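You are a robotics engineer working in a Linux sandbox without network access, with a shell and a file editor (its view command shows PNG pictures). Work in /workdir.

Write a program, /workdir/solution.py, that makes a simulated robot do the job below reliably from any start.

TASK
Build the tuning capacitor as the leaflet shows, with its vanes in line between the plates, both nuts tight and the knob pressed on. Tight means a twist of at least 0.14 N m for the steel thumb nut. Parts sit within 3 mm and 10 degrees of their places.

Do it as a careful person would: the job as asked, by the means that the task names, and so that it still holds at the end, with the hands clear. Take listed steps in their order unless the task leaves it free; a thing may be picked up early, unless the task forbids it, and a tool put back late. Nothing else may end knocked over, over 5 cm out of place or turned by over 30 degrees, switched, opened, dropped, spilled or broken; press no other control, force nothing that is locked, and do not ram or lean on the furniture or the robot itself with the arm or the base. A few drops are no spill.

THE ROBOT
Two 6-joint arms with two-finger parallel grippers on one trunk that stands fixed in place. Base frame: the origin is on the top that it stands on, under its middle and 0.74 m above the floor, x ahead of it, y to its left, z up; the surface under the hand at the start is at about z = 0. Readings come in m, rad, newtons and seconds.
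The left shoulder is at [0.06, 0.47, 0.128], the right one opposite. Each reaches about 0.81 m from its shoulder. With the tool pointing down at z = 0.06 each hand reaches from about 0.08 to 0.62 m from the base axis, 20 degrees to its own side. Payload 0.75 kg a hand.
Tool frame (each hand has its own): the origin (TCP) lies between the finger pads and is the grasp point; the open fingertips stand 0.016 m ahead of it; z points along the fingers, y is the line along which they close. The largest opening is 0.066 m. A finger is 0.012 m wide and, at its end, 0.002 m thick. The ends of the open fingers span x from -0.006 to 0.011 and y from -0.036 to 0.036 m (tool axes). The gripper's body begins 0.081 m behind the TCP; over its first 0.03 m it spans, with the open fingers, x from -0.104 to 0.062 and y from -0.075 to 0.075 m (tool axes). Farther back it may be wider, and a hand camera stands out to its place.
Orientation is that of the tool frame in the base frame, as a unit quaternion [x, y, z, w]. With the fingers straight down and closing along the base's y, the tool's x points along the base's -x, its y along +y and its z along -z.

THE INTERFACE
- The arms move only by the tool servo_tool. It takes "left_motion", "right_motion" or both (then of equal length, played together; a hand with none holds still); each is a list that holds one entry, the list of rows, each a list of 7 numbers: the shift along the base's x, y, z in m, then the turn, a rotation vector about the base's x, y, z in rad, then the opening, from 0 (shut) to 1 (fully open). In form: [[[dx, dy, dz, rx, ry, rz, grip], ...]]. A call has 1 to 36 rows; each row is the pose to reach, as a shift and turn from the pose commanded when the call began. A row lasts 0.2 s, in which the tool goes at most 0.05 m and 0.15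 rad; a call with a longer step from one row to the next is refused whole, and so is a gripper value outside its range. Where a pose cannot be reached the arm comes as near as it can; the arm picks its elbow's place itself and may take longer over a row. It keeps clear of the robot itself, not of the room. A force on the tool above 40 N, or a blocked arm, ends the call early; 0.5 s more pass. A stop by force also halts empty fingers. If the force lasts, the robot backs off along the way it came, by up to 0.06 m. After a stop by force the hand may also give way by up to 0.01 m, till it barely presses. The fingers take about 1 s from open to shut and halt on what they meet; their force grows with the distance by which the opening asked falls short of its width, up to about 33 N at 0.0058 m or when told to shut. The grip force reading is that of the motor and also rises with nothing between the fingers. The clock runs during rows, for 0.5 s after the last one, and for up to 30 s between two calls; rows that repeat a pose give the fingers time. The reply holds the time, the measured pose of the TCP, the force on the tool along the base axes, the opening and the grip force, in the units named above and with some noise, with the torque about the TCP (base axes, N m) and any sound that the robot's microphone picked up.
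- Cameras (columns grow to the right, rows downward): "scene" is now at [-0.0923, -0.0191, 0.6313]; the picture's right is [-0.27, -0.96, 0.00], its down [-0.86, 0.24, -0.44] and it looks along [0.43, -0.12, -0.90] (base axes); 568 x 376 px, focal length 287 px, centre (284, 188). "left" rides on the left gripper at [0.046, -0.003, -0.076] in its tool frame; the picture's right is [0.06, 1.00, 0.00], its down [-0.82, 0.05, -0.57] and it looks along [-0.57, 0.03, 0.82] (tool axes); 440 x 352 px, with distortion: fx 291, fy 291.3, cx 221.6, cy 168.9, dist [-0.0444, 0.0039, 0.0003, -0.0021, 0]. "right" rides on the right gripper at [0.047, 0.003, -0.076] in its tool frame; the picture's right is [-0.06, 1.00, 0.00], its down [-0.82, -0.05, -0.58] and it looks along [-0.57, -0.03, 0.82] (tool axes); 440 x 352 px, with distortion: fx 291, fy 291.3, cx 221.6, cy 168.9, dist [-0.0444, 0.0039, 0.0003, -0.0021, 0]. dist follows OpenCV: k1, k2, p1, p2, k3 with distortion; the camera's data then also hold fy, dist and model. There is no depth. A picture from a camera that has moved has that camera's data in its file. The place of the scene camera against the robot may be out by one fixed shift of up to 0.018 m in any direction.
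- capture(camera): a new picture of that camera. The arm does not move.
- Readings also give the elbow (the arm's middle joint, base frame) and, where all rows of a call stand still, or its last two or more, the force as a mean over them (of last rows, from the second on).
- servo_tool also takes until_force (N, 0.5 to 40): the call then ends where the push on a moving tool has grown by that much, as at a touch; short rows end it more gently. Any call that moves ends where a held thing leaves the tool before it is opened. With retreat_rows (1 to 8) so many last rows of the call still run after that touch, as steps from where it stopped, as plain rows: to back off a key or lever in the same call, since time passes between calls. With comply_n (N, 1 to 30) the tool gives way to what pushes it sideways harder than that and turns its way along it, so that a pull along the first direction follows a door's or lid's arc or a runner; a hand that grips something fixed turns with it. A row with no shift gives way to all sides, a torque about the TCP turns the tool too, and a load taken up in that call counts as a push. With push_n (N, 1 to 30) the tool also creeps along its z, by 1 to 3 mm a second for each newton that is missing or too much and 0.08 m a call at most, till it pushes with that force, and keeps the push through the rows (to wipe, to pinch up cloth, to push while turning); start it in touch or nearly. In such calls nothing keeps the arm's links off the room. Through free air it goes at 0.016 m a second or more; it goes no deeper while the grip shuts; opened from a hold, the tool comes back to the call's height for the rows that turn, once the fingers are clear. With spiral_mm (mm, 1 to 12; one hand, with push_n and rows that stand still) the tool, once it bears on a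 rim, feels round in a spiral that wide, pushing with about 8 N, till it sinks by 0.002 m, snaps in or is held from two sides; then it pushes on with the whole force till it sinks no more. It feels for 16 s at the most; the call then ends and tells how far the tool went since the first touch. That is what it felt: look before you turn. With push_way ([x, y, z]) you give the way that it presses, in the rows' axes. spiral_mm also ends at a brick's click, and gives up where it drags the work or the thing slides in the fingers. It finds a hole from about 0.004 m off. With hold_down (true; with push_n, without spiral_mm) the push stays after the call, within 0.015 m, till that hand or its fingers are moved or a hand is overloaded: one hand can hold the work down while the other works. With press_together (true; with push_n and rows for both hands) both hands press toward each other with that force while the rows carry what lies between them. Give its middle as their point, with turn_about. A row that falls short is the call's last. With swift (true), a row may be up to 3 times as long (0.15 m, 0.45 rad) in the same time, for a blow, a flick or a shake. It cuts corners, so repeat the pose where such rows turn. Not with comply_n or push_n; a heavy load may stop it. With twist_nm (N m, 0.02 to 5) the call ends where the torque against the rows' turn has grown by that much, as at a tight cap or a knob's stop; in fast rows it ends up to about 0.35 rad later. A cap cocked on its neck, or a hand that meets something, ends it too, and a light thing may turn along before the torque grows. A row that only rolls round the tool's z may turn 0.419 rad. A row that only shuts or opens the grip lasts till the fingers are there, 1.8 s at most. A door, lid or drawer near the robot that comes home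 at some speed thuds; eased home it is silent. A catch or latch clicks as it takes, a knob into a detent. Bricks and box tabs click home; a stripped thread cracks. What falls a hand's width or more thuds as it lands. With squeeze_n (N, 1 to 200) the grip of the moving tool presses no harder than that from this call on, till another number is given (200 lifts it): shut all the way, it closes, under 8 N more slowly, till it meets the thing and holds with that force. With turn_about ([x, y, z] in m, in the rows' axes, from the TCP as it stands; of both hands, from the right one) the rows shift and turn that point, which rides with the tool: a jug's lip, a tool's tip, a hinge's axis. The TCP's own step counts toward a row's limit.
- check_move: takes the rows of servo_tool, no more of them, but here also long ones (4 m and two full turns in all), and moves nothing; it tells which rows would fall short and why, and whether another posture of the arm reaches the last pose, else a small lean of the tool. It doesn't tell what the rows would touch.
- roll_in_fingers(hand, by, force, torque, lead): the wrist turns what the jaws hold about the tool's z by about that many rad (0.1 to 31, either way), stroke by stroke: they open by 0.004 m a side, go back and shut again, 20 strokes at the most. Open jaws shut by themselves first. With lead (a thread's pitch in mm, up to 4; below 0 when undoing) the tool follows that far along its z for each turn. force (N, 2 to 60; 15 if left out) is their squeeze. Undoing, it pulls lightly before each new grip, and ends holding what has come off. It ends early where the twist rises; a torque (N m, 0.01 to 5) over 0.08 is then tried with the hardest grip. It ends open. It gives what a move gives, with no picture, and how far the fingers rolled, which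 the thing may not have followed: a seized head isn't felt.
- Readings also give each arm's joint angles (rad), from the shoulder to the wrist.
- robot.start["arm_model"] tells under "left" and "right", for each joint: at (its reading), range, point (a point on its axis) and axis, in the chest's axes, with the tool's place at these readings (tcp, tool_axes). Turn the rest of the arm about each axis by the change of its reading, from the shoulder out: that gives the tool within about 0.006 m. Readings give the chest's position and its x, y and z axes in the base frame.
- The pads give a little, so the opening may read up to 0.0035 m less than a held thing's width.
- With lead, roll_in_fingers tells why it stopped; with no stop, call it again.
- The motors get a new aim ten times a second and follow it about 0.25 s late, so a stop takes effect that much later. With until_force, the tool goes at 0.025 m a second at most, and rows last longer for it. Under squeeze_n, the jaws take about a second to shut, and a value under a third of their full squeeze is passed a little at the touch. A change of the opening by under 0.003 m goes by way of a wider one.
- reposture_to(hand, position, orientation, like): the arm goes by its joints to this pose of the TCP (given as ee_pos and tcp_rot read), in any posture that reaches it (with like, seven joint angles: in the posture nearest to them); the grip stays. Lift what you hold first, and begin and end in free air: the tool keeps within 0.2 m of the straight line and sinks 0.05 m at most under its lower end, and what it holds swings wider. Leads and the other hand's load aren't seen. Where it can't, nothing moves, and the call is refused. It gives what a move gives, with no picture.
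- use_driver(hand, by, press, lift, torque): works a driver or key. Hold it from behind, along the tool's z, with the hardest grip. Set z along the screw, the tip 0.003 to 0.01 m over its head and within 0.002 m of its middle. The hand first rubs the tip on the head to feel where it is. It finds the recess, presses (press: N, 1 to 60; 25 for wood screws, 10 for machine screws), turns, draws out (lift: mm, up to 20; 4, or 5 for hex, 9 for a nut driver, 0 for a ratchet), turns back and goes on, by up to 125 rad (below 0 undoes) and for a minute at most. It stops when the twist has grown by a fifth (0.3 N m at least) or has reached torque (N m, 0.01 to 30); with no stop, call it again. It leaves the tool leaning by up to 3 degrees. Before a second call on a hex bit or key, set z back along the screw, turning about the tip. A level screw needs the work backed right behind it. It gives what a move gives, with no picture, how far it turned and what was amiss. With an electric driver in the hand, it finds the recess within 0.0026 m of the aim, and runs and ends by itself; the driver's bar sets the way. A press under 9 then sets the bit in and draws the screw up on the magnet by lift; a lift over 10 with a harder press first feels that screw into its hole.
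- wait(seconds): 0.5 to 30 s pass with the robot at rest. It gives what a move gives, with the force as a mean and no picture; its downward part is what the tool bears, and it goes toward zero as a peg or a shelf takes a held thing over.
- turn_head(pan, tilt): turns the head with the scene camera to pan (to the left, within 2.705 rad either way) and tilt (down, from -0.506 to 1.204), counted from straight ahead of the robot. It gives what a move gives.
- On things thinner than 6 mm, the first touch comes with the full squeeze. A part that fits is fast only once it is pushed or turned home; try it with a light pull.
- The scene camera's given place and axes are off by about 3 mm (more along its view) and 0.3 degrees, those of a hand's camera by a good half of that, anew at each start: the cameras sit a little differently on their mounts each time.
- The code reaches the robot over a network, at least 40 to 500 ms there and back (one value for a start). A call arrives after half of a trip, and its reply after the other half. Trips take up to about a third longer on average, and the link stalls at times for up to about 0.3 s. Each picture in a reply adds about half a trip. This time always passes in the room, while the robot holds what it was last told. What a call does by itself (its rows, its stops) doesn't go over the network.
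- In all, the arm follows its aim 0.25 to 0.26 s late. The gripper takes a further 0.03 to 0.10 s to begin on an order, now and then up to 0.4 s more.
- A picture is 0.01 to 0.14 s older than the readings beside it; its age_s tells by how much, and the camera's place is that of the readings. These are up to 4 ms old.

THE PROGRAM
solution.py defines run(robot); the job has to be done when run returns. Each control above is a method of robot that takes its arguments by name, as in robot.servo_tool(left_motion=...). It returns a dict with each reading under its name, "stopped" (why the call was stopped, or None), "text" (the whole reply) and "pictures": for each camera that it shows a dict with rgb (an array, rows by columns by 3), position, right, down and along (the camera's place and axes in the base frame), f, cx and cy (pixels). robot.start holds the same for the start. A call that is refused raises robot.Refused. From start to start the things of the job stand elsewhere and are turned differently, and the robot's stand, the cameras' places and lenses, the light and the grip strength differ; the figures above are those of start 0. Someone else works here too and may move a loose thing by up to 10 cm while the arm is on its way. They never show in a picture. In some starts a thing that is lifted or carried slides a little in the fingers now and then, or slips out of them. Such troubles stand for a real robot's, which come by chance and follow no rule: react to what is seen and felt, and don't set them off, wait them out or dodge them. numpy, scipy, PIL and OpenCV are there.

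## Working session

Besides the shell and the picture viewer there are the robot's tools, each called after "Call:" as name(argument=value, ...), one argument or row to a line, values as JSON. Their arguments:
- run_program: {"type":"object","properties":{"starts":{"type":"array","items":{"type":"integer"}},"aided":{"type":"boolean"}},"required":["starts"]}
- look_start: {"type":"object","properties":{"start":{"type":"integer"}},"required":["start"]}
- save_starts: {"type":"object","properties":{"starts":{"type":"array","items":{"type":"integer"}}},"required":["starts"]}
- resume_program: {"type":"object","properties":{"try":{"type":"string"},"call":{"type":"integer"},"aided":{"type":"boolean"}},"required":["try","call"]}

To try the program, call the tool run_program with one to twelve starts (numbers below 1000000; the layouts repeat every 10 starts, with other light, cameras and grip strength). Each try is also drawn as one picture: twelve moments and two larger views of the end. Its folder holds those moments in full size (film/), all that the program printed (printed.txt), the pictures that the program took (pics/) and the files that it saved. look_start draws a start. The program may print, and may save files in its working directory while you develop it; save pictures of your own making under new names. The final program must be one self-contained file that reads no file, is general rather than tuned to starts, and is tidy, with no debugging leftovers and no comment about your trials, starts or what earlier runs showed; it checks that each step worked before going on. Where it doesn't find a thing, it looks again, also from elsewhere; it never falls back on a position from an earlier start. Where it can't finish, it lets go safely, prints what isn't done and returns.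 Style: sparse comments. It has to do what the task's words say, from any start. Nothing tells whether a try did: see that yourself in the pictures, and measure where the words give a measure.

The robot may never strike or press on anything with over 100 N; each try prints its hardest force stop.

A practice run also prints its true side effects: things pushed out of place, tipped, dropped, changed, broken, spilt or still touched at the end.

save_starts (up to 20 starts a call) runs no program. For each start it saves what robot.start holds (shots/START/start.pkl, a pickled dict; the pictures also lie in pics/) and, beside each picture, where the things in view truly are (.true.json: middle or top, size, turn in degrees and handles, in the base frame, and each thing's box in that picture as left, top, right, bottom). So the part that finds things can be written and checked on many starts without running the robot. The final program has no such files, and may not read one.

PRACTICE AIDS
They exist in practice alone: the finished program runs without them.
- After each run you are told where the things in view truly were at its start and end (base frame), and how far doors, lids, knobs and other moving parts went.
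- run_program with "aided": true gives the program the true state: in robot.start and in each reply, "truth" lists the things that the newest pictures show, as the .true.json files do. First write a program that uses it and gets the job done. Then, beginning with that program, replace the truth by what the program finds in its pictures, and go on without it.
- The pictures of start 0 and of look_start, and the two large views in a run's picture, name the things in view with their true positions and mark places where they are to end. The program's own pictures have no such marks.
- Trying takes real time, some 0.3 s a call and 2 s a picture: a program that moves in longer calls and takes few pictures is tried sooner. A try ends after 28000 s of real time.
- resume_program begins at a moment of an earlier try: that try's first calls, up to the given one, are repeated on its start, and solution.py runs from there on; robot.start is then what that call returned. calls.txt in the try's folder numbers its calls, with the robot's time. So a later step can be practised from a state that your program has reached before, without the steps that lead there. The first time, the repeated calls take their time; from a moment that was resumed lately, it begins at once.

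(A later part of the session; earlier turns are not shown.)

```bash
cd /workdir; ls; ls src dev runs; wc -l src/*
```

```text
dev
pics
runs
shots
solution.py
src
start0
dev:
an1.py
an10.py
an11.py
an12.py
an13.py
an2.pkl
an2.py
an3.py
an4.py
an5.py
an6.py
an7.py
an8.py
an9.py
base0.py
build.py
dry.py
events.py
exp1.py
exp2.py
exp3.py
exp4.py
exp5.py
exp6.py
exp7.py
full.py
geo1.py
geo2.pkl
geo2.py
geo3.py
geo4.py
heldcrops.py
heldseq.py
hooks.py
kin0.py
lib.py
mkres.py
mont.py
show.py
tools.py
vis0.py

runs:
002_start1
003_start0
004_start0
004_start1
004_start3
004_start6
005_start0
005_start10
006_start0
006_start1
007_start0
007_start3
007_start6
007_start9
008_start0
008_start3
008_start6
009_start0
009_start1
009_start2
009_start3
009_start5
009_start6
009_start9
010_start0
010_start1
010_start2
010_start3
010_start4
010_start5
010_start6
010_start7
010_start8
010_start9
011_start0
011_start1
011_start2
011_start3
011_start4
011_start5
011_start6
011_start7
011_start8
011_start9
012_start2

src:
10_math.py
20_vision.py
30_arm.py
40_parts.py
50_world.py
60_skills.py
70_build.py
  101 src/10_math.py
  343 src/20_vision.py
  284 src/30_arm.py
  101 src/40_parts.py
  324 src/50_world.py
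  269 src/60_skills.py
  212 src/70_build.py
 1634 total
```

```bash
cd /workdir; cat src/10_math.py src/20_vision.py
```

```text
"""Builds the tuning capacitor: shaft, plates, vanes, sleeves, end plate, nuts and knob."""
from functools import lru_cache

import cv2
import numpy as np
from scipy.spatial import ConvexHull
from scipy.spatial.transform import Rotation

MM = 1e-3
DEG = np.pi / 180


class Trouble(Exception):
    """A step could not be done."""


class Slipped(Trouble):
    """A part has left the fingers."""


def unit(v):
    return v / np.maximum(np.linalg.norm(v, axis=-1, keepdims=True), 1e-12)


def wrap(angle, period=2 * np.pi):
    return (angle + period / 2) % period - period / 2


def turn(vector):
    return cv2.Rodrigues(np.array(vector, float))[0]


def pose(R=np.eye(3), t=(0, 0, 0)):
    T = np.eye(4)
    T[:3, :3], T[:3, 3] = R, t
    return T


def shift(x=0.0, y=0.0, z=0.0):
    return pose(t=(x, y, z))


def spin(yaw):
    return pose(turn([0, 0, yaw]))


def pitch(angle):
    return pose(turn([0, angle, 0]))


def inv(T):
    return pose(T[:3, :3].T, -T[:3, :3].T @ T[:3, 3])


def act(T, points):
    return np.asarray(points) @ T[:3, :3].T + T[:3, 3]


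def exp6(x):
    return pose(turn(x[3:]), x[:3])


def log6(T):
    return np.r_[T[:3, 3], Rotation.from_matrix(T[:3, :3]).as_rotvec()]


def gap(A, B):
    """Shift and turn, in the base's axes, that lead from pose A to pose B."""
    return np.r_[B[:3, 3] - A[:3, 3], Rotation.from_matrix(B[:3, :3] @ A[:3, :3].T).as_rotvec()]


def yaw_of(T):
    return np.arctan2(T[1, 0], T[0, 0])


def tilt_of(T):
    return np.arccos(np.clip(T[2, 2], -1, 1))


def spread(xy, z, tilt, yaw):
    """Covariance of a pose in its own axes, from deviations in mm and degrees."""
    xy, tilt = np.broadcast_to(xy, 2), np.broadcast_to(tilt, 2)
    return np.diag(np.r_[xy * MM, z * MM, tilt * DEG, yaw * DEG] ** 2)


def adjoint(T):
    """Takes a small motion from a frame's own axes into those in which the frame has this pose."""
    R = T[:3, :3]
    return np.block([[R, np.cross(T[:3, 3], R.T).T], [np.zeros((3, 3)), R]])


def apart(A, B):
    return np.linalg.norm(A[:2, 3] - B[:2, 3])


DOWN = pitch(np.pi)


def pointing_down(x, y, z, yaw=0.0, lean=0.0):
    """A tool pose whose camera looks along the yaw."""
    return shift(x, y, z) @ spin(yaw) @ pitch(-lean) @ DOWN


# ---------------------------------------------------------------- pictures and edge models

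GREY = np.float32([0.33, 0.34, 0.33])


def contrast(D):
    grey = D @ GREY
    return np.sqrt(grey ** 2 + 3 * ((D - grey[..., None]) ** 2).sum(-1))


class View:
    """A picture with its lens, its camera's pose and a mask of what the robot does not hide."""

    def __init__(self, picture):
        self.rgb = np.ascontiguousarray(picture['rgb'])
        self.img = cv2.GaussianBlur(self.rgb.astype(np.float32), (0, 0), 0.6)
        self.h, self.w = self.rgb.shape[:2]
        self.f = np.array([picture['f'], picture.get('fy', picture['f'])])
        self.c = np.array([picture['cx'], picture['cy']]) - 0.5
        self.dist = np.array(picture.get('dist', np.zeros(5)), float)
        axes = np.c_[picture['right'], picture['down'], picture['along']]
        self.T = pose(Rotation.from_matrix(axes).as_matrix(), picture['position'])
        self.free = np.ones((self.h, self.w), np.uint8)
        self.balance = np.ones(3, np.float32)
        self.maps = None

    def px(self, P):
        z = np.maximum(P[..., 2], 1e-3)
        x, y = np.clip(P[..., 0] / z, -2, 2), np.clip(P[..., 1] / z, -2, 2)
        k1, k2, p1, p2, k3 = self.dist
        r = x * x + y * y
        bent = [x * k + 2 * p1 * x * y + p2 * (r + 2 * x * x), y * k + p1 * (r + 2 * y * y) + 2 * p2 * x * y]
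        return np.stack(bent, -1) * self.f + self.c

    def rays(self, uv):
        K = np.array([[self.f[0], 0, self.c[0]], [0, self.f[1], self.c[1]], [0, 0, 1]])
        n = cv2.undistortPoints(np.array(uv, float).reshape(-1, 1, 2), K, self.dist)[:, 0]
        return np.c_[n, np.ones(len(n))]

    def project(self, points):
        return self.px(act(inv(self.T), points))

    def on_level(self, uv, z):
        d = self.rays(uv) @ self.T[:3, :3].T
        return self.T[:3, 3] + d * ((z - self.T[2, 3]) / np.minimum(d[:, 2:], -1e-3))

    def sample(self, uv):
        uv = uv.astype(np.float32)
        return cv2.remap(self.img, uv[..., 0], uv[..., 1], cv2.INTER_CUBIC, borderMode=cv2.BORDER_REPLICATE)

    def sees(self, uv):
        u, v = np.rint(uv[..., 0]).astype(int), np.rint(uv[..., 1]).astype(int)
        inside = (u > 1) & (u < self.w - 2) & (v > 1) & (v < self.h - 2)
        return inside & (self.free[v.clip(0, self.h - 1), u.clip(0, self.w - 1)] > 0)

    def hide(self, points, margin):
        """Masks the hull of these points (camera axes)."""
        hull = cv2.convexHull(np.rint(self.px(points)).astype(np.int32))
        cv2.fillConvexPoly(self.free, hull, 0)
        cv2.polylines(self.free, [hull], True, 0, 2 * margin + 1)
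        self.maps = None

    def hide_solids(self, solids, margin):
        for solid, T in solids:
            corners = act(inv(self.T) @ T, solid.corners())
            if corners[:, 2].min() > 0.01:
                self.hide(corners, margin)

    def edge_maps(self):
        if self.maps is None:
            gx, gy = (cv2.Sobel(self.img, cv2.CV_32F, *k, scale=0.125) for k in ((1, 0), (0, 1)))
            slope = [contrast(gx * np.float32(np.cos(a)) + gy * np.float32(np.sin(a)))
                     for a in np.arange(8) * np.pi / 8]
            self.maps = []
            for k in range(8):
                m = (slope[k] - slope[k - 4]).clip(0)
                m = np.where(self.free > 0, m / (m + 5), 0.2).astype(np.float32)
                self.maps.append(np.pad(cv2.GaussianBlur(m, (0, 0), 1.0), 80, constant_values=0.2))
        return self.maps


def ring(x, y, r, n):
    a = (np.arange(n) + 0.5) * 2 * np.pi / n
    return np.c_[x + r * np.cos(a), y + r * np.sin(a)]


def box(a, b, x=0.0, y=0.0):
    return [(x - a, y - b), (x + a, y - b), (x + a, y + b), (x - a, y + b)]


class Solid:
    """An upright convex prism (outline, anticlockwise) or cylinder (x, y, r), sizes in mm.

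    use names the edges to look for: far top rim, crease of the top, base, sides, holes.
    """

    def __init__(self, shape, z0, z1, holes=(), use='tcbsh', step=2.5):
        self.shape = np.array(shape, float) * MM
        self.z0, self.z1, self.use, self.step = z0 * MM, z1 * MM, use, step * MM
        self.round = self.shape.ndim == 1
        self.poly = ring(*self.shape, 16) if self.round else self.shape
        self.out = unit((np.roll(self.poly, -1, 0) - self.poly)[:, ::-1] * [1, -1])
        self.rim = self.trace(self.shape)
        self.holes = [self.trace(np.array(h, float) * MM) for h in holes]
        self.normals = np.vstack([np.c_[self.out, np.zeros(len(self.out))], [0, 0, 1], [0, 0, -1]])
        self.offsets = np.r_[(self.out * self.poly).sum(1), self.z1, -self.z0]
        rim = self.rim[0][::2] if self.round else np.vstack([self.rim[0], self.poly])
        levels = np.linspace(self.z1, self.z0, int((self.z1 - self.z0) / 0.008) + 1)
        self.cloud = np.vstack([np.c_[rim, np.full(len(rim), z)] for z in levels])

    def trace(self, shape):
        if shape.ndim == 1:
            p = ring(*shape, int(max(16, 2 * np.pi * shape[2] / self.step)))
            return p, unit(p - shape[:2])
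        points, normals = [], []
        for a, b in zip(shape, np.roll(shape, -1, 0)):
            n = int(max(1, np.linalg.norm(b - a) / self.step + 0.37))
            points.append(a + (b - a) * ((np.arange(n) + 0.5) / n)[:, None])
            normals.append(np.tile(unit((b - a)[::-1] * [1, -1]), (n, 1)))
        return np.vstack(points), np.vstack(normals)

    def edges(self, eye):
        """Rows of point, tangent and whether that edge shows from the eye."""
        def level(p, n, z, on):
            return np.c_[p, np.full(len(p), z), -n[:, 1], n[:, 0], np.zeros(len(p)), on & np.ones(len(p), bool)]
        p, n = self.rim
        near = ((eye[:2] - p) * n).sum(1) > 0
        top, base = eye[2] > self.z1, eye[2] < self.z0
        rows = [level(p, n, self.z1, np.where(near, ('c' if top else 't') in self.use, top and 't' in self.use)),
                level(p, n, self.z0, (near | base) & ('b' in self.use))]
        rows += [level(p, n, self.z1, top and 'h' in self.use) for p, n in self.holes]
        if self.round:
            d = eye[:2] - self.shape[:2]
            a = np.arctan2(d[1], d[0]) + np.array([-1, 1]) * np.arccos(min(1, self.shape[2] / np.linalg.norm(d)))
            sides, on = self.shape[:2] + self.shape[2] * np.c_[np.cos(a), np.sin(a)], np.ones(2, bool)
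        else:
            facing = ((eye[:2] - self.poly) * self.out).sum(1) > 0
            sides, on = self.poly, facing != np.roll(facing, 1)
        k = int((self.z1 - self.z0) / self.step + 0.37)
        for z in self.z0 + (self.z1 - self.z0) * (np.arange(k) + 0.5) / max(k, 1):
            rows.append(np.c_[sides, np.tile([z, 0, 0, 1], (len(sides), 1)), on & ('s' in self.use)])
        return np.vstack(rows)

    def hides(self, P, eye, grow):
        a, b = P @ self.normals.T - self.offsets - grow, (eye - P) @ self.normals.T
        t = -a / np.where(np.abs(b) < 1e-12, 1e-12, b)
        return np.where(b < 0, t, 0).max(1).clip(0.005) < np.where(b >= 0, t, 1).min(1)

    def corners(self):
        return np.vstack([np.c_[self.poly, np.full(len(self.poly), z)] for z in (self.z0, self.z1)])


class Model:
    """Solids, each with its pose in the model's frame; blockers only hide edges."""

    def __init__(self, solids, blockers=()):
        self.solids = [s if isinstance(s, tuple) else (s, np.eye(4)) for s in solids]
        self.blockers = list(blockers)

    def at(self, T):
        return [(s, T @ own) for s, own in self.solids]

    def behind(self, blockers):
        return Model(self.solids, self.blockers + blockers)

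    def edges(self, eye):
        rows, owner = [], []
        for i, (s, T) in enumerate(self.solids):
            e = s.edges(act(inv(T), eye))
            rows.append(np.c_[act(T, e[:, :3]), e[:, 3:6] @ T[:3, :3].T, e[:, 6]])
            owner += [i] * len(e)
        E, owner = np.vstack(rows), np.array(owner)
        for i, (s, T) in enumerate(self.solids + self.blockers):
            test = np.flatnonzero((E[:, 6] > 0) & (owner != i))
            back = inv(T)
            grow = 0.25 * MM if i < len(self.solids) else 1.2 * MM
            E[test[s.hides(act(back, E[test, :3]), act(back, eye), grow)], 6] = 0
        return E

    def corners(self):
        return np.vstack([act(T, s.corners()) for s, T in self.solids])


def shown_edges(model, T):
    E = model.edges(inv(T)[:3, 3])
    return E[E[:, 6] > 0]


def across(view, T, E):
    """Pixels of edge points and the unit normals there; T takes the model into the camera's axes."""
    P = act(T, E[:, :3])
    uv = view.px(P)
    along = unit(view.px(P + 1e-4 * E[:, 3:6] @ T[:3, :3].T) - uv)
    return uv, along[:, ::-1] * [1, -1], view.sees(uv) & (P[:, 2] > 0.02)


def find_edges(view, uv, normal, reach):
    steps = np.arange(-reach - 1.5, reach + 1.51, 0.5)
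    line = uv[:, None] + steps[None, :, None] * normal[:, None]
    colours = sum(view.sample(line + k * normal[:, None, ::-1] * [1, -1]) for k in (-1, 0, 1)) / 3
    M, steps = contrast(colours[:, 2:] - colours[:, :-2]), steps[1:-1]
    peak = np.zeros_like(M, bool)
    peak[:, 1:-1] = (M[:, 1:-1] >= M[:, :-2]) & (M[:, 1:-1] > M[:, 2:])
    merit = np.where(peak, np.sqrt(M) * np.exp(-0.5 * (steps / reach) ** 2), 0)
    i, k = merit.argmax(1).clip(1, len(steps) - 2), np.arange(len(uv))
    a, b, c = M[k, i - 1], M[k, i], M[k, i + 1]
    found = uv + (steps[i] + (0.25 * (a - c) / np.minimum(a - 2 * b + c, -1e-6)).clip(-1, 1))[:, None] * normal
    return found, ((merit[k, i] > 0) & (b > 2.0) & view.sees(found)) * np.minimum(1, b / 8)


class Fit:
    """Pose of a model in the camera's axes, its covariance, and how well the edges agree."""

    def __init__(self, T, cov, score=0.0, count=0, cost=0.0):
        self.T, self.cov, self.score, self.count, self.cost = T, cov, score, count, cost


def fit(view, model, prior, cov, start=None, reaches=(4, 3, 2, 1.5)):
    T = prior if start is None else start
    W = np.linalg.inv(cov)
    nudges = [exp6(d) for d in 1e-5 * np.eye(6)]
    for reach in reaches:
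        E = shown_edges(model, T)
        uv, normal, seen = across(view, T, E)
        if seen.sum() < 6:
            return Fit(prior, cov)
        P, normal = E[seen, :3], normal[seen]
        found, weight = find_edges(view, uv[seen], normal, reach)
        J = np.stack([((view.px(act(T @ d, P)) - uv[seen]) * normal).sum(1) / 1e-5 for d in nudges], 1)
        for _ in range(3):
            miss = ((found - view.px(act(T, P))) * normal).sum(1)
            u = weight / (1 + (miss / max(0.35, reach / 4)) ** 2) / (0.3 + len(P) / 400)
            H = (J.T * u) @ J + W
            T = T @ exp6(np.linalg.solve(H, J.T @ (u * miss) - W @ log6(inv(prior) @ T)))
    moved = log6(inv(prior) @ T)
    return Fit(T, np.linalg.inv(H), (weight * (np.abs(miss) < 0.8)).mean(), len(P), moved @ W @ moved)


def slide(view, model, T, reach):
    """The shift in the picture, within reach, that suits the model's edges best, and its merit."""
    E = shown_edges(model, T)
    uv, normal, seen = across(view, T, E)
    if seen.sum() < 6:
        return uv[:1].reshape(-1, 2).sum(0), np.zeros(2), 0.0
    bins = np.rint(np.arctan2(normal[:, 1], normal[:, 0]) * 8 / np.pi).astype(int) % 8
    maps, total = view.edge_maps(), np.zeros((2 * reach + 1,) * 2, np.float32)
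    for (x, y), k in zip(np.rint(uv[seen]).astype(int) + 80, bins[seen]):
        total += maps[k][y - reach:y + reach + 1, x - reach:x + reach + 1]
    y, x = np.unravel_index(total.argmax(), total.shape)
    return np.median(uv[seen], 0), np.array([x - reach, y - reach]), total.max() / (seen.sum() + 5)


def search(view, model, prior, cov, reach, trials=(np.eye(4),), keep=2):
    """Fits a model that may lie some pixels off the prior, or turned as in one of the trials."""
    starts = []
    for trial in trials:
        T = prior @ trial
        middle, step, merit = slide(view, model, T, reach)
        if merit > 0:
            P = act(T, shown_edges(model, T)[:, :3])
            anchor = act(inv(T), P[np.argmin(np.linalg.norm(view.px(P) - middle, axis=1))])
            here = view.px(act(T, anchor))
            J = np.stack([(view.px(act(T @ exp6(d), anchor)) - here) / 1e-5 for d in 1e-5 * np.eye(6)], 1)
            starts.append((merit, T @ exp6(cov @ J.T @ np.linalg.solve(J @ cov @ J.T + 0.1 * np.eye(2), step))))
    starts = [T for _, T in sorted(starts, key=lambda s: -s[0])[:keep]]
    fits = [fit(view, model, prior, cov, T, (5, 3, 2, 1.5, 1.5)) for T in starts + [prior]]
    return max(fits, key=lambda f: f.score * f.count / (f.count + 10) - 0.002 * f.cost)


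def scan(view, kind, z, centre, size, step):
    """The best places for a part that rests at this height in a square: rows of merit, x, y and yaw."""
    half, rim = int(size / 2 / step) + 1, int(kind.radius / step) + 2
    axis = np.arange(-half - rim, half + rim + 1) * step
    grid = np.stack(np.meshgrid(axis + centre[0], axis + centre[1], [0.0], indexing='ij'), -1)[:, :, 0]
    maps, pixels, warped = view.edge_maps(), {}, {}
    best, best_yaw = np.zeros((2, 2 * half + 1, 2 * half + 1), np.float32)
    for yaw in kind.yaws(1.6 * step):
        T = inv(view.T) @ shift(*centre, z) @ spin(yaw)
        E = shown_edges(kind.standing, T)
        E = E[::len(E) // 70 + 1]
        normal = across(view, T, E)[1]
        bins = np.rint(np.arctan2(normal[:, 1], normal[:, 0]) * 8 / np.pi).astype(int) % 8
        total = np.zeros_like(best)
        for (i, j, level), k in zip(np.rint(act(spin(yaw), E[:, :3]) / step).astype(int).tolist(), bins):
            if level not in pixels:
                pixels[level] = (view.project(grid + [0, 0, z + level * step]) + 80).astype(np.float32)
            if (level, k) not in warped:
                warped[level, k] = cv2.remap(maps[k], pixels[level], None, cv2.INTER_LINEAR, borderValue=0.2)
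            total += warped[level, k][rim + i:rim + i + 2 * half + 1, rim + j:rim + j + 2 * half + 1]
        total /= len(E)
        best_yaw[total > best] = yaw
        best = np.maximum(best, total)
    i, j = np.nonzero(best >= cv2.dilate(best, np.ones((9, 9), np.uint8)))
    rows = np.c_[best[i, j], grid[i + rim, j + rim, :2], best_yaw[i, j]]
    return rows[np.argsort(-rows[:, 0])[:3]]


def tinted(view, tint):
    """Mask of the pixels whose hue and saturation lie within these bounds."""
    hue, saturation, value = cv2.split(cv2.cvtColor(view.img * view.balance / 255, cv2.COLOR_RGB2HSV))
    inside = (hue > tint[0]) & (hue < tint[1]) & (saturation > tint[2]) & (saturation < tint[3])
    return (inside & (value > 0.08) & (view.free > 0)).astype(np.uint8)


def blobs(view, tint, z, least, most):
    """Where patches of this tint lie, if they are at height z and their area in square mm suits."""
    mask = cv2.morphologyEx(tinted(view, tint), cv2.MORPH_CLOSE, np.ones((3, 3), np.uint8))
    if least > 100:
        mask = cv2.morphologyEx(mask, cv2.MORPH_OPEN, np.ones((2, 2), np.uint8))
    count, _, stats, middles = cv2.connectedComponentsWithStats(mask)
    if count < 2:
        return np.zeros((0, 3))
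    places = view.on_level(middles[1:], z)
    area = stats[1:, 4] * (act(inv(view.T), places)[:, 2] / view.f[0] / MM) ** 2
    return places[(area > least) & (area < most)]


class Fingers:
    """Three edges of each finger, in the tool's axes."""
    LINES = [((8.2, 1.96, 16), (18.92, 25.29, -37.48), 25, 0.08, 0.9),
             ((4.97, -0.35, 16), (-4.99, 0.17, 16), 8, 0.2, 0.85),
             ((-1.6, -0.16, 16), (-23.8, 6.07, -45), 30, 0.05, 0.9)]
    HULLS = [[(7.6, 0, 16.5), (8.2, 2, 16.2), (-3, 0, 16.8), (19, 25.3, -37.5), (20, 5, -41), (-26, 6.7, -51),
              (-26, 60, -51), (10, 60, -45)],
             [(22, 6, -43), (22, 60, -43), (0, 7, -66), (0, 60, -66)]]

    def __init__(self, width):
        self.half = np.array([0, width / 2, 0])

    def edges(self, eye):
        rows = []
        for side in ([1, 1, 1], [1, -1, 1]):
            for a, b, n, t0, t1 in self.LINES:
                a, b = np.array(a) * MM, np.array(b) * MM
                P = (a + (b - a) * np.linspace(t0, t1, n)[:, None] + self.half) * side
                rows.append(np.c_[P, np.tile(unit((b - a) * side), (n, 1)), np.ones(n)])
        return np.vstack(rows)

    def hulls(self):
        return [(np.array(h) * MM + self.half) * side for side in ([1, 1, 1], [1, -1, 1]) for h in self.HULLS]
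```

```bash
cd /workdir; cat src/30_arm.py src/40_parts.py
```

```text
# ---------------------------------------------------------------- arms

JOINTS = [0, 1, 3, 4, 5, 6]
FRICTION = np.array([2.2, 16.0, 6.3, 2.5, 3.6, 2.0]) * 1e-3
GIVE = np.array([0.0, 7.1, 3.1, 0.0, 10.0, 0.0]) * 1e-3
SCATTER = np.array([1.0, 2.0, 3.0, 1.5, 2.5, 1.5]) * 1e-3
FULL_OPEN = 0.066
TIPS = shift(2 * MM, 0, 16.5 * MM)


class Chain:
    """Kinematics of one arm as its motors read it."""

    def __init__(self, model, chest):
        self.q0 = np.array(model['at'])[JOINTS]
        self.limits = np.array(model['range'])[JOINTS]
        self.points = act(chest, np.array(model['point'])[JOINTS])
        self.axes = unit(np.array(model['axis'])[JOINTS]) @ chest[:3, :3].T
        self.tip = chest @ pose(Rotation.from_matrix(np.array(model['tool_axes']).T).as_matrix(), model['tcp'])
        self.handed = np.sign(self.axes[5] @ self.tip[:3, 2])

    def links(self, q):
        R, t, axes, points = np.eye(3), np.zeros(3), [], []
        for axis, point, angle in zip(self.axes, self.points, q - self.q0):
            axes.append(R @ axis)
            points.append(R @ point + t)
            E = turn(axis * angle)
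            R, t = R @ E, t + R @ (point - E @ point)
        return pose(R, t) @ self.tip, np.array(axes), np.array(points)

    def forward(self, q):
        return self.links(q)[0]

    def command(self, q):
        """The pose to ask for so that the joints sag to these readings."""
        _, axes, points = self.links(q)
        upper, whole, fore = (np.cross(points[k] - points[j], axes[j])[2] for j, k in ((1, 2), (1, 4), (2, 4)))
        return self.forward(q - [0, 0.027 * whole + 0.028 * upper, 0.02 * fore, 0, 0, 0])

    def strain(self, q, force, torque):
        """How far the motors' aims lead their joints, for those joints whose torque tells it."""
        _, axes, points = self.links(q)
        return -GIVE * np.r_[np.cross(axes[:3], points[4] - points[:3]) @ np.add(force, [0, 0, 1.4]), axes[3:] @ torque]

    def jacobian(self, q):
        T, axes, points = self.links(q)
        return T, np.vstack([np.cross(axes, T[:3, 3] - points).T, axes.T])

    def inverse(self, goal, q):
        q = np.array(q, float)
        for _ in range(30):
            T, J = self.jacobian(q)
            miss = gap(T, goal)
            if np.abs(miss).max() < 1e-5:
                return q
            step = np.linalg.solve(J.T @ J + 1e-6 * np.eye(6), J.T @ miss)
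            q += step * min(1, 0.5 / np.abs(step).max())
        return None


class Arm:
    """One arm: its calibration, its camera, and moves that make up for the joints' friction."""

    def __init__(self, robot, side):
        self.robot, self.side = robot, side
        start = robot.start
        self.chain = Chain(start['arm_model'][side], pose(np.array(start['chest axes']).T, start['chest position']))
        self.shoulder = self.chain.points[1]
        self.take_over(start)
        self.grip = 1.0
        self.held = None
        self.balance = np.ones(3, np.float32)
        self.nominal = inv(self.chain.tip) @ View(start['pictures'][side]).T
        self.mount, self.looks = self.nominal, 0
        self.hand = inv(self.nominal)
        self.errors = np.zeros(15)

    def read(self, reply):
        q = np.array(reply[self.side + '_joint angles'])[JOINTS]
        T, J = self.chain.jacobian(q)
        miss = np.array(reply[self.side + '_ee_pos']) - T[:3, 3]
        self.q = q + np.linalg.solve(9 * J[:3].T @ J[:3] + np.eye(6), 9 * J[:3].T @ miss)
        self.strain = self.chain.strain(self.q, reply[self.side + '_wrist_force'], reply[self.side + '_torque'])
        self.width = reply[self.side + '_grip_width']
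        self.push, self.twist = reply[self.side + '_wrist_force'][2], reply[self.side + '_torque'][2]
        self.reply = reply

    def take_over(self, reply):
        """Goes on from wherever a call of the robot's own has left the arm."""
        self.read(reply)
        self.aim = self.q + self.strain

    def bend(self, q, errors):
        """Joint offsets and sag under the arm's weight."""
        lever = self.chain.jacobian(q)[1][2]
        return errors[:6] + np.array([0, errors[6], errors[7], 0, errors[8], 0]) * lever

    def camera(self, q=None, errors=None):
        q, errors = self.q if q is None else q, self.errors if errors is None else errors
        return self.chain.forward(q + self.bend(q, errors)) @ exp6(errors[9:]) @ self.mount

    def tool(self, q=None):
        return self.camera(q) @ self.hand

    def joints(self, tool, near=None):
        """Readings at which the tool truly has this pose, or None."""
        flange = tool @ inv(exp6(self.errors[9:]) @ self.mount @ self.hand)
        if near is None:
            away = tool[:3, 3] - self.shoulder
            heading = np.arctan2(away[1], away[0]) * np.sign(self.chain.axes[0, 2])
            roll = (np.arctan2(away[1], away[0]) - yaw_of(tool @ DOWN)) * np.sign(self.chain.axes[0, 2])
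            seed = [heading, 0.3, 1.6, 0, 1.3, wrap(roll)]
        q = self.chain.inverse(flange, seed if near is None else near)
        if q is None:
            return None
        q = q - self.bend(q - self.errors[:6], self.errors)
        if near is None:
            q[5] = wrap(q[5])
        low, high = self.chain.limits.T
        return q if np.all((q > low + 0.05) & (q < high - 0.05)) and q[2] > 0.35 and q[4] > 0.45 else None

    def rows(self, aims):
        origin, rows, last = self.chain.command(self.aim), [], np.zeros(3)
        for aim in aims:
            way = gap(origin, self.chain.command(aim))
            last = min(way[3:], way[3:] - 2 * np.pi * unit(way[3:]), key=lambda r: np.linalg.norm(r - last))
            rows.append([*way[:3].tolist(), *last.tolist(), float(self.grip)])
        return rows

    def play(self, rows, aim, **options):
        self.read(self.robot.servo_tool(**{self.side + '_motion': [rows]}, **options))
        self.aim = aim
        if self.reply['stopped']:
            self.take_over(self.reply)
        return not self.reply['stopped']

    @property
    def wrist(self):
        return self.q[5] * self.chain.handed

    def roll(self, angle, step=0.4, **options):
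        """Turns the tool about its z with the last joint alone."""
        axis = self.chain.command(self.aim)[:3, 2]
        angles = np.linspace(0, angle, int(abs(angle) / step) + 2)[1:]
        rows = [[0.0, 0.0, 0.0, *(axis * a).tolist(), float(self.grip)] for a in [*angles, angle, angle]]
        return self.play(rows, self.aim + [0, 0, 0, 0, 0, angle * self.chain.handed], **options)

    def follow(self, path, grip=None, rest=0, contact=False, **options):
        """Plays a path of joint readings, each aim set beyond its joint's friction."""
        self.grip = self.grip if grip is None else float(np.clip(grip / FULL_OPEN, 0, 1))
        before, last, lead, aims = self.q, self.q, np.zeros(6), []
        for q in path:
            moving = np.abs(q - last) > np.where(lead == 0, 0.5 * SCATTER, np.where((q - last) * lead > 0, 0, SCATTER))
            lead = np.where(moving, np.sign(q - last) * FRICTION, lead)
            aims = aims or [before + lead]
            last = np.where(moving, q, last)
            aims.append(last + lead)
        aims = aims or [self.aim if contact else before]
        aims += aims[-1:] * rest
        for first in range(0, len(aims), 36):
            chunk = aims[first:first + 36]
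            if not self.play(self.rows(chunk), chunk[-1], **options):
                return False
        if contact and path and self.push < 9:
            self.aim = self.aim + 0.35 * (GIVE > 0) * (self.q + self.strain - self.aim).clip(-0.01, 0.01)
        if not contact:
            sliding = (lead != 0) & ((GIVE == 0) | (self.strain * lead > 0.6 * lead ** 2))
            late = np.where(sliding, self.q - last, (GIVE > 0) * (self.q + self.strain - self.aim))
            usual = late.clip(-3 * SCATTER, 3 * SCATTER)
            trust = min(0.9, 0.3 + np.linalg.norm((last - before)[:5]))
            self.aim = self.aim + trust * usual + 0.8 * (late - usual)
        return True

    def can(self, path):
        """Whether the robot would follow this path without falling short."""
        picks = np.linspace(0, len(path) - 1, min(len(path), 30)).round().astype(int)
        rows = self.rows([path[i] for i in picks])
        return 'short' not in self.robot.check_move(**{self.side + '_motion': [rows]})['text']

    def line(self, goal, speed=0.2, start=None):
        """Joint path along which the tool goes straight to the goal and eases in."""
        start = self.q if start is None else start
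        here = self.tool(start)
        way = gap(here, goal)
        end = self.joints(goal, start if np.linalg.norm(way[3:]) < 0.5 and np.linalg.norm(way[:3]) < 0.1 else None)
        if end is None:
            raise Trouble(f'the {self.side} arm cannot reach {goal[:3, 3].round(3)}')
        rows = max(np.linalg.norm(way[:3]) / min(0.032, 0.2 * speed), np.linalg.norm(way[3:]) / 0.11,
                   np.abs(end - start).max() / 0.11)
        steps = np.r_[0.5, np.ones(int(rows)), 0.5, 0.25] if rows > 0.6 else np.array([0.7, 0.3])
        path = []
        for t in np.cumsum(steps) / steps.sum():
            guess = start + t * (end - start)
            q = self.joints(pose(self.tool(guess)[:3, :3], here[:3, 3] + t * way[:3]), guess)
            path.append(guess if q is None else q)
        return path

    def route(self, goals, speed=0.2):
        path = []
        for goal in goals:
            path += self.line(goal, speed, path[-1] if path else None)
        return path

    def move(self, *goals, speed=0.2, **options):
        return self.follow(self.route(goals, speed), **options)

    def miss(self, goal, points):
        """The largest sideways miss among these points of the tool."""
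        return np.linalg.norm((act(self.tool(), points) - act(goal, points))[:, :2], axis=1).max()

    def settle(self, goal, points, within, tries=5):
        for _ in range(tries):
            if self.miss(goal, points) < within and abs(self.tool()[2, 3] - goal[2, 3]) < 1.5 * MM:
                break
            self.move(goal, speed=0.06)

    def jaws(self, width, **options):
        self.follow([], grip=width, contact=True, **options)

    def look(self):
        view = View(self.robot.capture(camera=self.side)['pictures'][self.side])
        view.arm, view.width, view.balance = self, self.width, self.balance
        self.looks += 1
        change = log6(inv(self.nominal) @ inv(self.chain.forward(self.q)) @ view.T)
        if np.abs(change).max() < 4e-3:
            self.nominal = self.nominal @ exp6(change / self.looks)
        q = self.chain.inverse(view.T @ inv(self.nominal), self.q)
        view.q = self.q = self.q if q is None else q
        view.T = self.camera(view.q)
        for hull in Fingers(self.width).hulls():
            view.hide(act(self.hand, hull), 3)
        return view

    def find_fingers(self, view):
        view.free[:] = 1
        view.maps = None
        found = search(view, Fingers(view.width), inv(self.nominal), spread(2, 2.5, 0.15, 0.15), 16)
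        for hull in Fingers(view.width).hulls():
            view.hide(act(found.T, hull), 3)
        if found.score > 0.5:
            self.hand, self.mount = found.T, inv(found.T)
        return found.score > 0.5


def hand_hulls(width):
    """Convex pieces of the hand, in the tool's axes."""
    def slab(x0, x1, y0, y1, z):
        return [(x, y, z) for x in (x0, x1) for y in (y0, y1)]
    h = width / 2 / MM
    finger = np.array(slab(-3.5, 8, h, h + 2.2, 16.5) + slab(-28, 24, h + 5, h + 27, -42)
                      + slab(-30, 28, h + 6, h + 29, -58) + slab(-23, 20, h + 6, h + 29, -80))
    boxes = [(-28, 24, 78, -77, -110), (20, 62, 9, -73, -96), (-40, 30, 36, -86, -200), (-116, -40, 33, -95, -150)]
    pieces = [finger, finger * [1, -1, 1]] + [slab(a, b, -y, y, z0) + slab(a, b, -y, y, z1) for a, b, y, z0, z1 in boxes]
    return [np.array(p) * MM for p in pieces]


@lru_cache(maxsize=None)
def hand_shape(millimetres):
    hulls = hand_hulls(millimetres * MM)
    return np.vstack(hulls), [np.unique(ConvexHull(h).equations.round(6), axis=0) for h in hulls]


class Room:
    """Known obstacles, as solids with their poses."""

    def __init__(self, solids):
        self.solids = [(s, inv(T)) for s, T in solids]
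        self.cloud = np.vstack([act(T, s.cloud) for s, T in solids])
        self.known = {}

    def clearance(self, tool, width):
        corners, pieces = hand_shape(round(width / MM))
        corners = act(tool, corners)
        low = corners[corners[:, 2] < 0.15]
        least = min(0.03, corners[:, 2].min())
        for s, back in self.solids if len(low) else ():
            least = min(least, (act(back, low) @ s.normals.T - s.offsets).max(1).min())
        cloud = act(inv(tool), self.cloud[self.cloud[:, 2] > corners[:, 2].min() - 0.03])
        cloud = cloud[np.linalg.norm(cloud[:, :2], axis=1) < 0.2]
        for planes in pieces if len(cloud) else ():
            least = min(least, (cloud @ planes[:, :3].T + planes[:, 3]).max(1).min())
        return least


# ---------------------------------------------------------------- the parts (sizes in mm, z from the underside)

class Kind:
    """A sort of part: its shape, the turn after which it looks alike, and where the fingers take it."""

    def __init__(self, name, solids, period=0.0, width=0, tips=0, grips=None, raised=(0,), extra=(), tint=None):
        self.name, self.period, self.width, self.tint = name, period, width * MM, tint
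        self.upright = self
        self.model = Model(solids)
        self.standing = Model(list(solids) + list(extra))
        corners = self.standing.corners()
        self.radius, self.height = np.linalg.norm(corners[:, :2], axis=1).max(), corners[:, 2].max()
        self.raised = [z * MM for z in raised]
        grips = grips or [(0, 0, yaw, 0) for yaw in np.arange(24) * 15]
        self.grips = [pointing_down(x * MM, y * MM, tips * MM, yaw * DEG, lean * DEG) @ inv(TIPS)
                      for x, y, yaw, lean in grips]

    def yaws(self, step):
        count = int(self.period * self.radius / step) + 1
        return np.arange(count) * self.period / count


def mirrored(half):
    return [(x, -y) for x, y in half] + half[::-1]


BRASS, WOOD = (33, 58, 0.47, 1.0), (26, 36, 0.3, 0.56)
POSTS = [(11, 56), (11, -56)]
BUSH = (-17, 0)
POST_TOP = 115 * MM
FOOT_BODY = [Solid(box(55, 85), 0, 14, use='tc', step=4), Solid((*BUSH, 11.8), 14, 27.8, [(*BUSH, 4.4)], step=2)]
FOOT_BODY += [Solid((*p, 8.4), 14, 27.9, step=2) for p in POSTS]
RODS = [Solid((*p, 2.85), 28, 113.6, use='s', step=3) for p in POSTS]
RODS += [Solid((*p, 2.0), 113.6, 114.6, use='t') for p in POSTS]
FOOT = Kind('foot', FOOT_BODY, 2 * np.pi, extra=RODS)
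BOARD = Kind('board', [Solid(box(160, 290), 0, 9, use='tc', step=12)], np.pi)

HOLDER = Solid((0, 0, 11.9), 0, 21.2, use='cs')
SHAFT = Kind('shaft', [Solid((0, 0, 8.9), 21.5, 30.5, use='tcs', step=2), Solid(box(3.95, 3.95), 30.5, 76, use='s'),
                       Solid((0, 0, 3.75), 76, 116.2, use='s'), Solid((0, 0, 2.7), 116.2, 118, use='t'),
                       Solid((0, 0, 3.8), 0, 21.5, use='s')],
             np.pi / 2, 8, 60, [(0, 0, yaw, 0) for yaw in (0, 90, 180, 270)],
             extra=[HOLDER], tint=WOOD)
PLATE = Kind('plate', [Solid(mirrored([(-15, 66), (10, 66), (28, 42)]), 0, 2, [(0, 56, 3.3), (0, -56, 3.3)], 'tch', 3)],
             2 * np.pi, 43, -3, [(6.5, 36, -90, 5), (6.5, -36, 90, 5), (6.5, 36, 90, 0), (6.5, -36, -90, 0)], (10, 0))
END_PLATE = Kind('end plate', [Solid(mirrored([(-39, 12), (-8, 68), (19, 68)]), 0, 6,
                                     [(0, 56, 4.1), (0, -56, 4.1), (-28, 0, 4.1)], 'tch', 3)],
                 2 * np.pi, 58, -2, [(-10, 0, 90, 0), (-10, 0, -90, 0)], (10, 0))
VANE = Kind('vane', [Solid([(45.8 * np.sin(a), -45.8 * np.cos(a)) for a in np.linspace(0, np.pi, 25)], 0, 2, (), 'tc', 4),
                     Solid((0, 0, 9.8), 2, 16, [box(4.4, 4.4)], 'tcsh', 2)], 2 * np.pi, 20, 5)
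SLEEVE = Kind('sleeve', [Solid((0, 0, 6.85), 0, 13.9, [(0, 0, 3.7)], step=1.6)], 0, 14, 4, tint=BRASS)
NUT = Kind('nut', [Solid((0, 0, 10.6), 0, 14, [(0, 0, 3.6)], 'tcsh', 2)], 0, 22, 4)
NUT.grips = [grip @ shift(TIPS[0, 3]) for grip in NUT.grips]
KNOB = Kind('knob', [Solid((0, 0, 17.7), 0, 19.8, use='tsb', step=3), Solid((0, 0, 9.9), 22.5, 22.6, use='tc', step=2)],
            0, 36, 5)


def on_its_side(kind):
    solid = kind.model.solids[0][0]
    radius = solid.shape[2]
    lying = Kind('lying ' + kind.name, [(solid, shift(z=radius) @ pitch(np.pi / 2) @ shift(z=-solid.z1 / 2))],
                 np.pi, kind.width / MM, tint=kind.tint)
    lying.grips = [pointing_down(0, 0, radius, yaw, lean * DEG) @ shift(z=2.5 * MM) @ inv(TIPS)
                   for lean in (0, 45, 32, -22, -35) for yaw in (0, np.pi)]
    lying.upright = kind
    return lying


LYING = {kind: on_its_side(kind) for kind in (SLEEVE, NUT)}


class Seat:
    """A part's place in the foot's axes.

    entries are the heights at which its holes meet a rod; below stop it goes only by being turned or pressed.
    """

    def __init__(self, kind, xy, z, entries, holes=((0, 0),), stop=0):
        self.kind, self.entries, self.stop = kind, [entry * MM for entry in entries], stop * MM
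        self.T = shift(xy[0] * MM, xy[1] * MM, z * MM)
        self.holes = np.array([(x, y, 0) for x, y in holes]) * MM

    def turns(self):
        period = self.kind.period or 15 * DEG
        return [self.T @ spin(yaw) for yaw in np.arange(0, 2 * np.pi - 0.01, period)]


def seats():
    """The leaflet's steps in their order."""
    pair = [(0, 56), (0, -56)]
    steps = [Seat(SHAFT, BUSH, 6.5, [28])]
    for level in range(4):
        z = 29.2 + 16 * level
        steps.append(Seat(PLATE, (11, 0), z, [115], pair))
        if level < 3:
            steps.append(Seat(VANE, BUSH, z + 8, [124.5, 82.5]))
        steps += [Seat(SLEEVE, post, z + 1.7, [115]) for post in POSTS]
    steps.append(Seat(END_PLATE, (11, 0), 93.2, [124.5, 115], pair + [(-28, 0)]))
    return steps + [Seat(NUT, post, 99.2, [115], stop=105) for post in POSTS] + [Seat(KNOB, BUSH, 107, [124.5], stop=109)]
```

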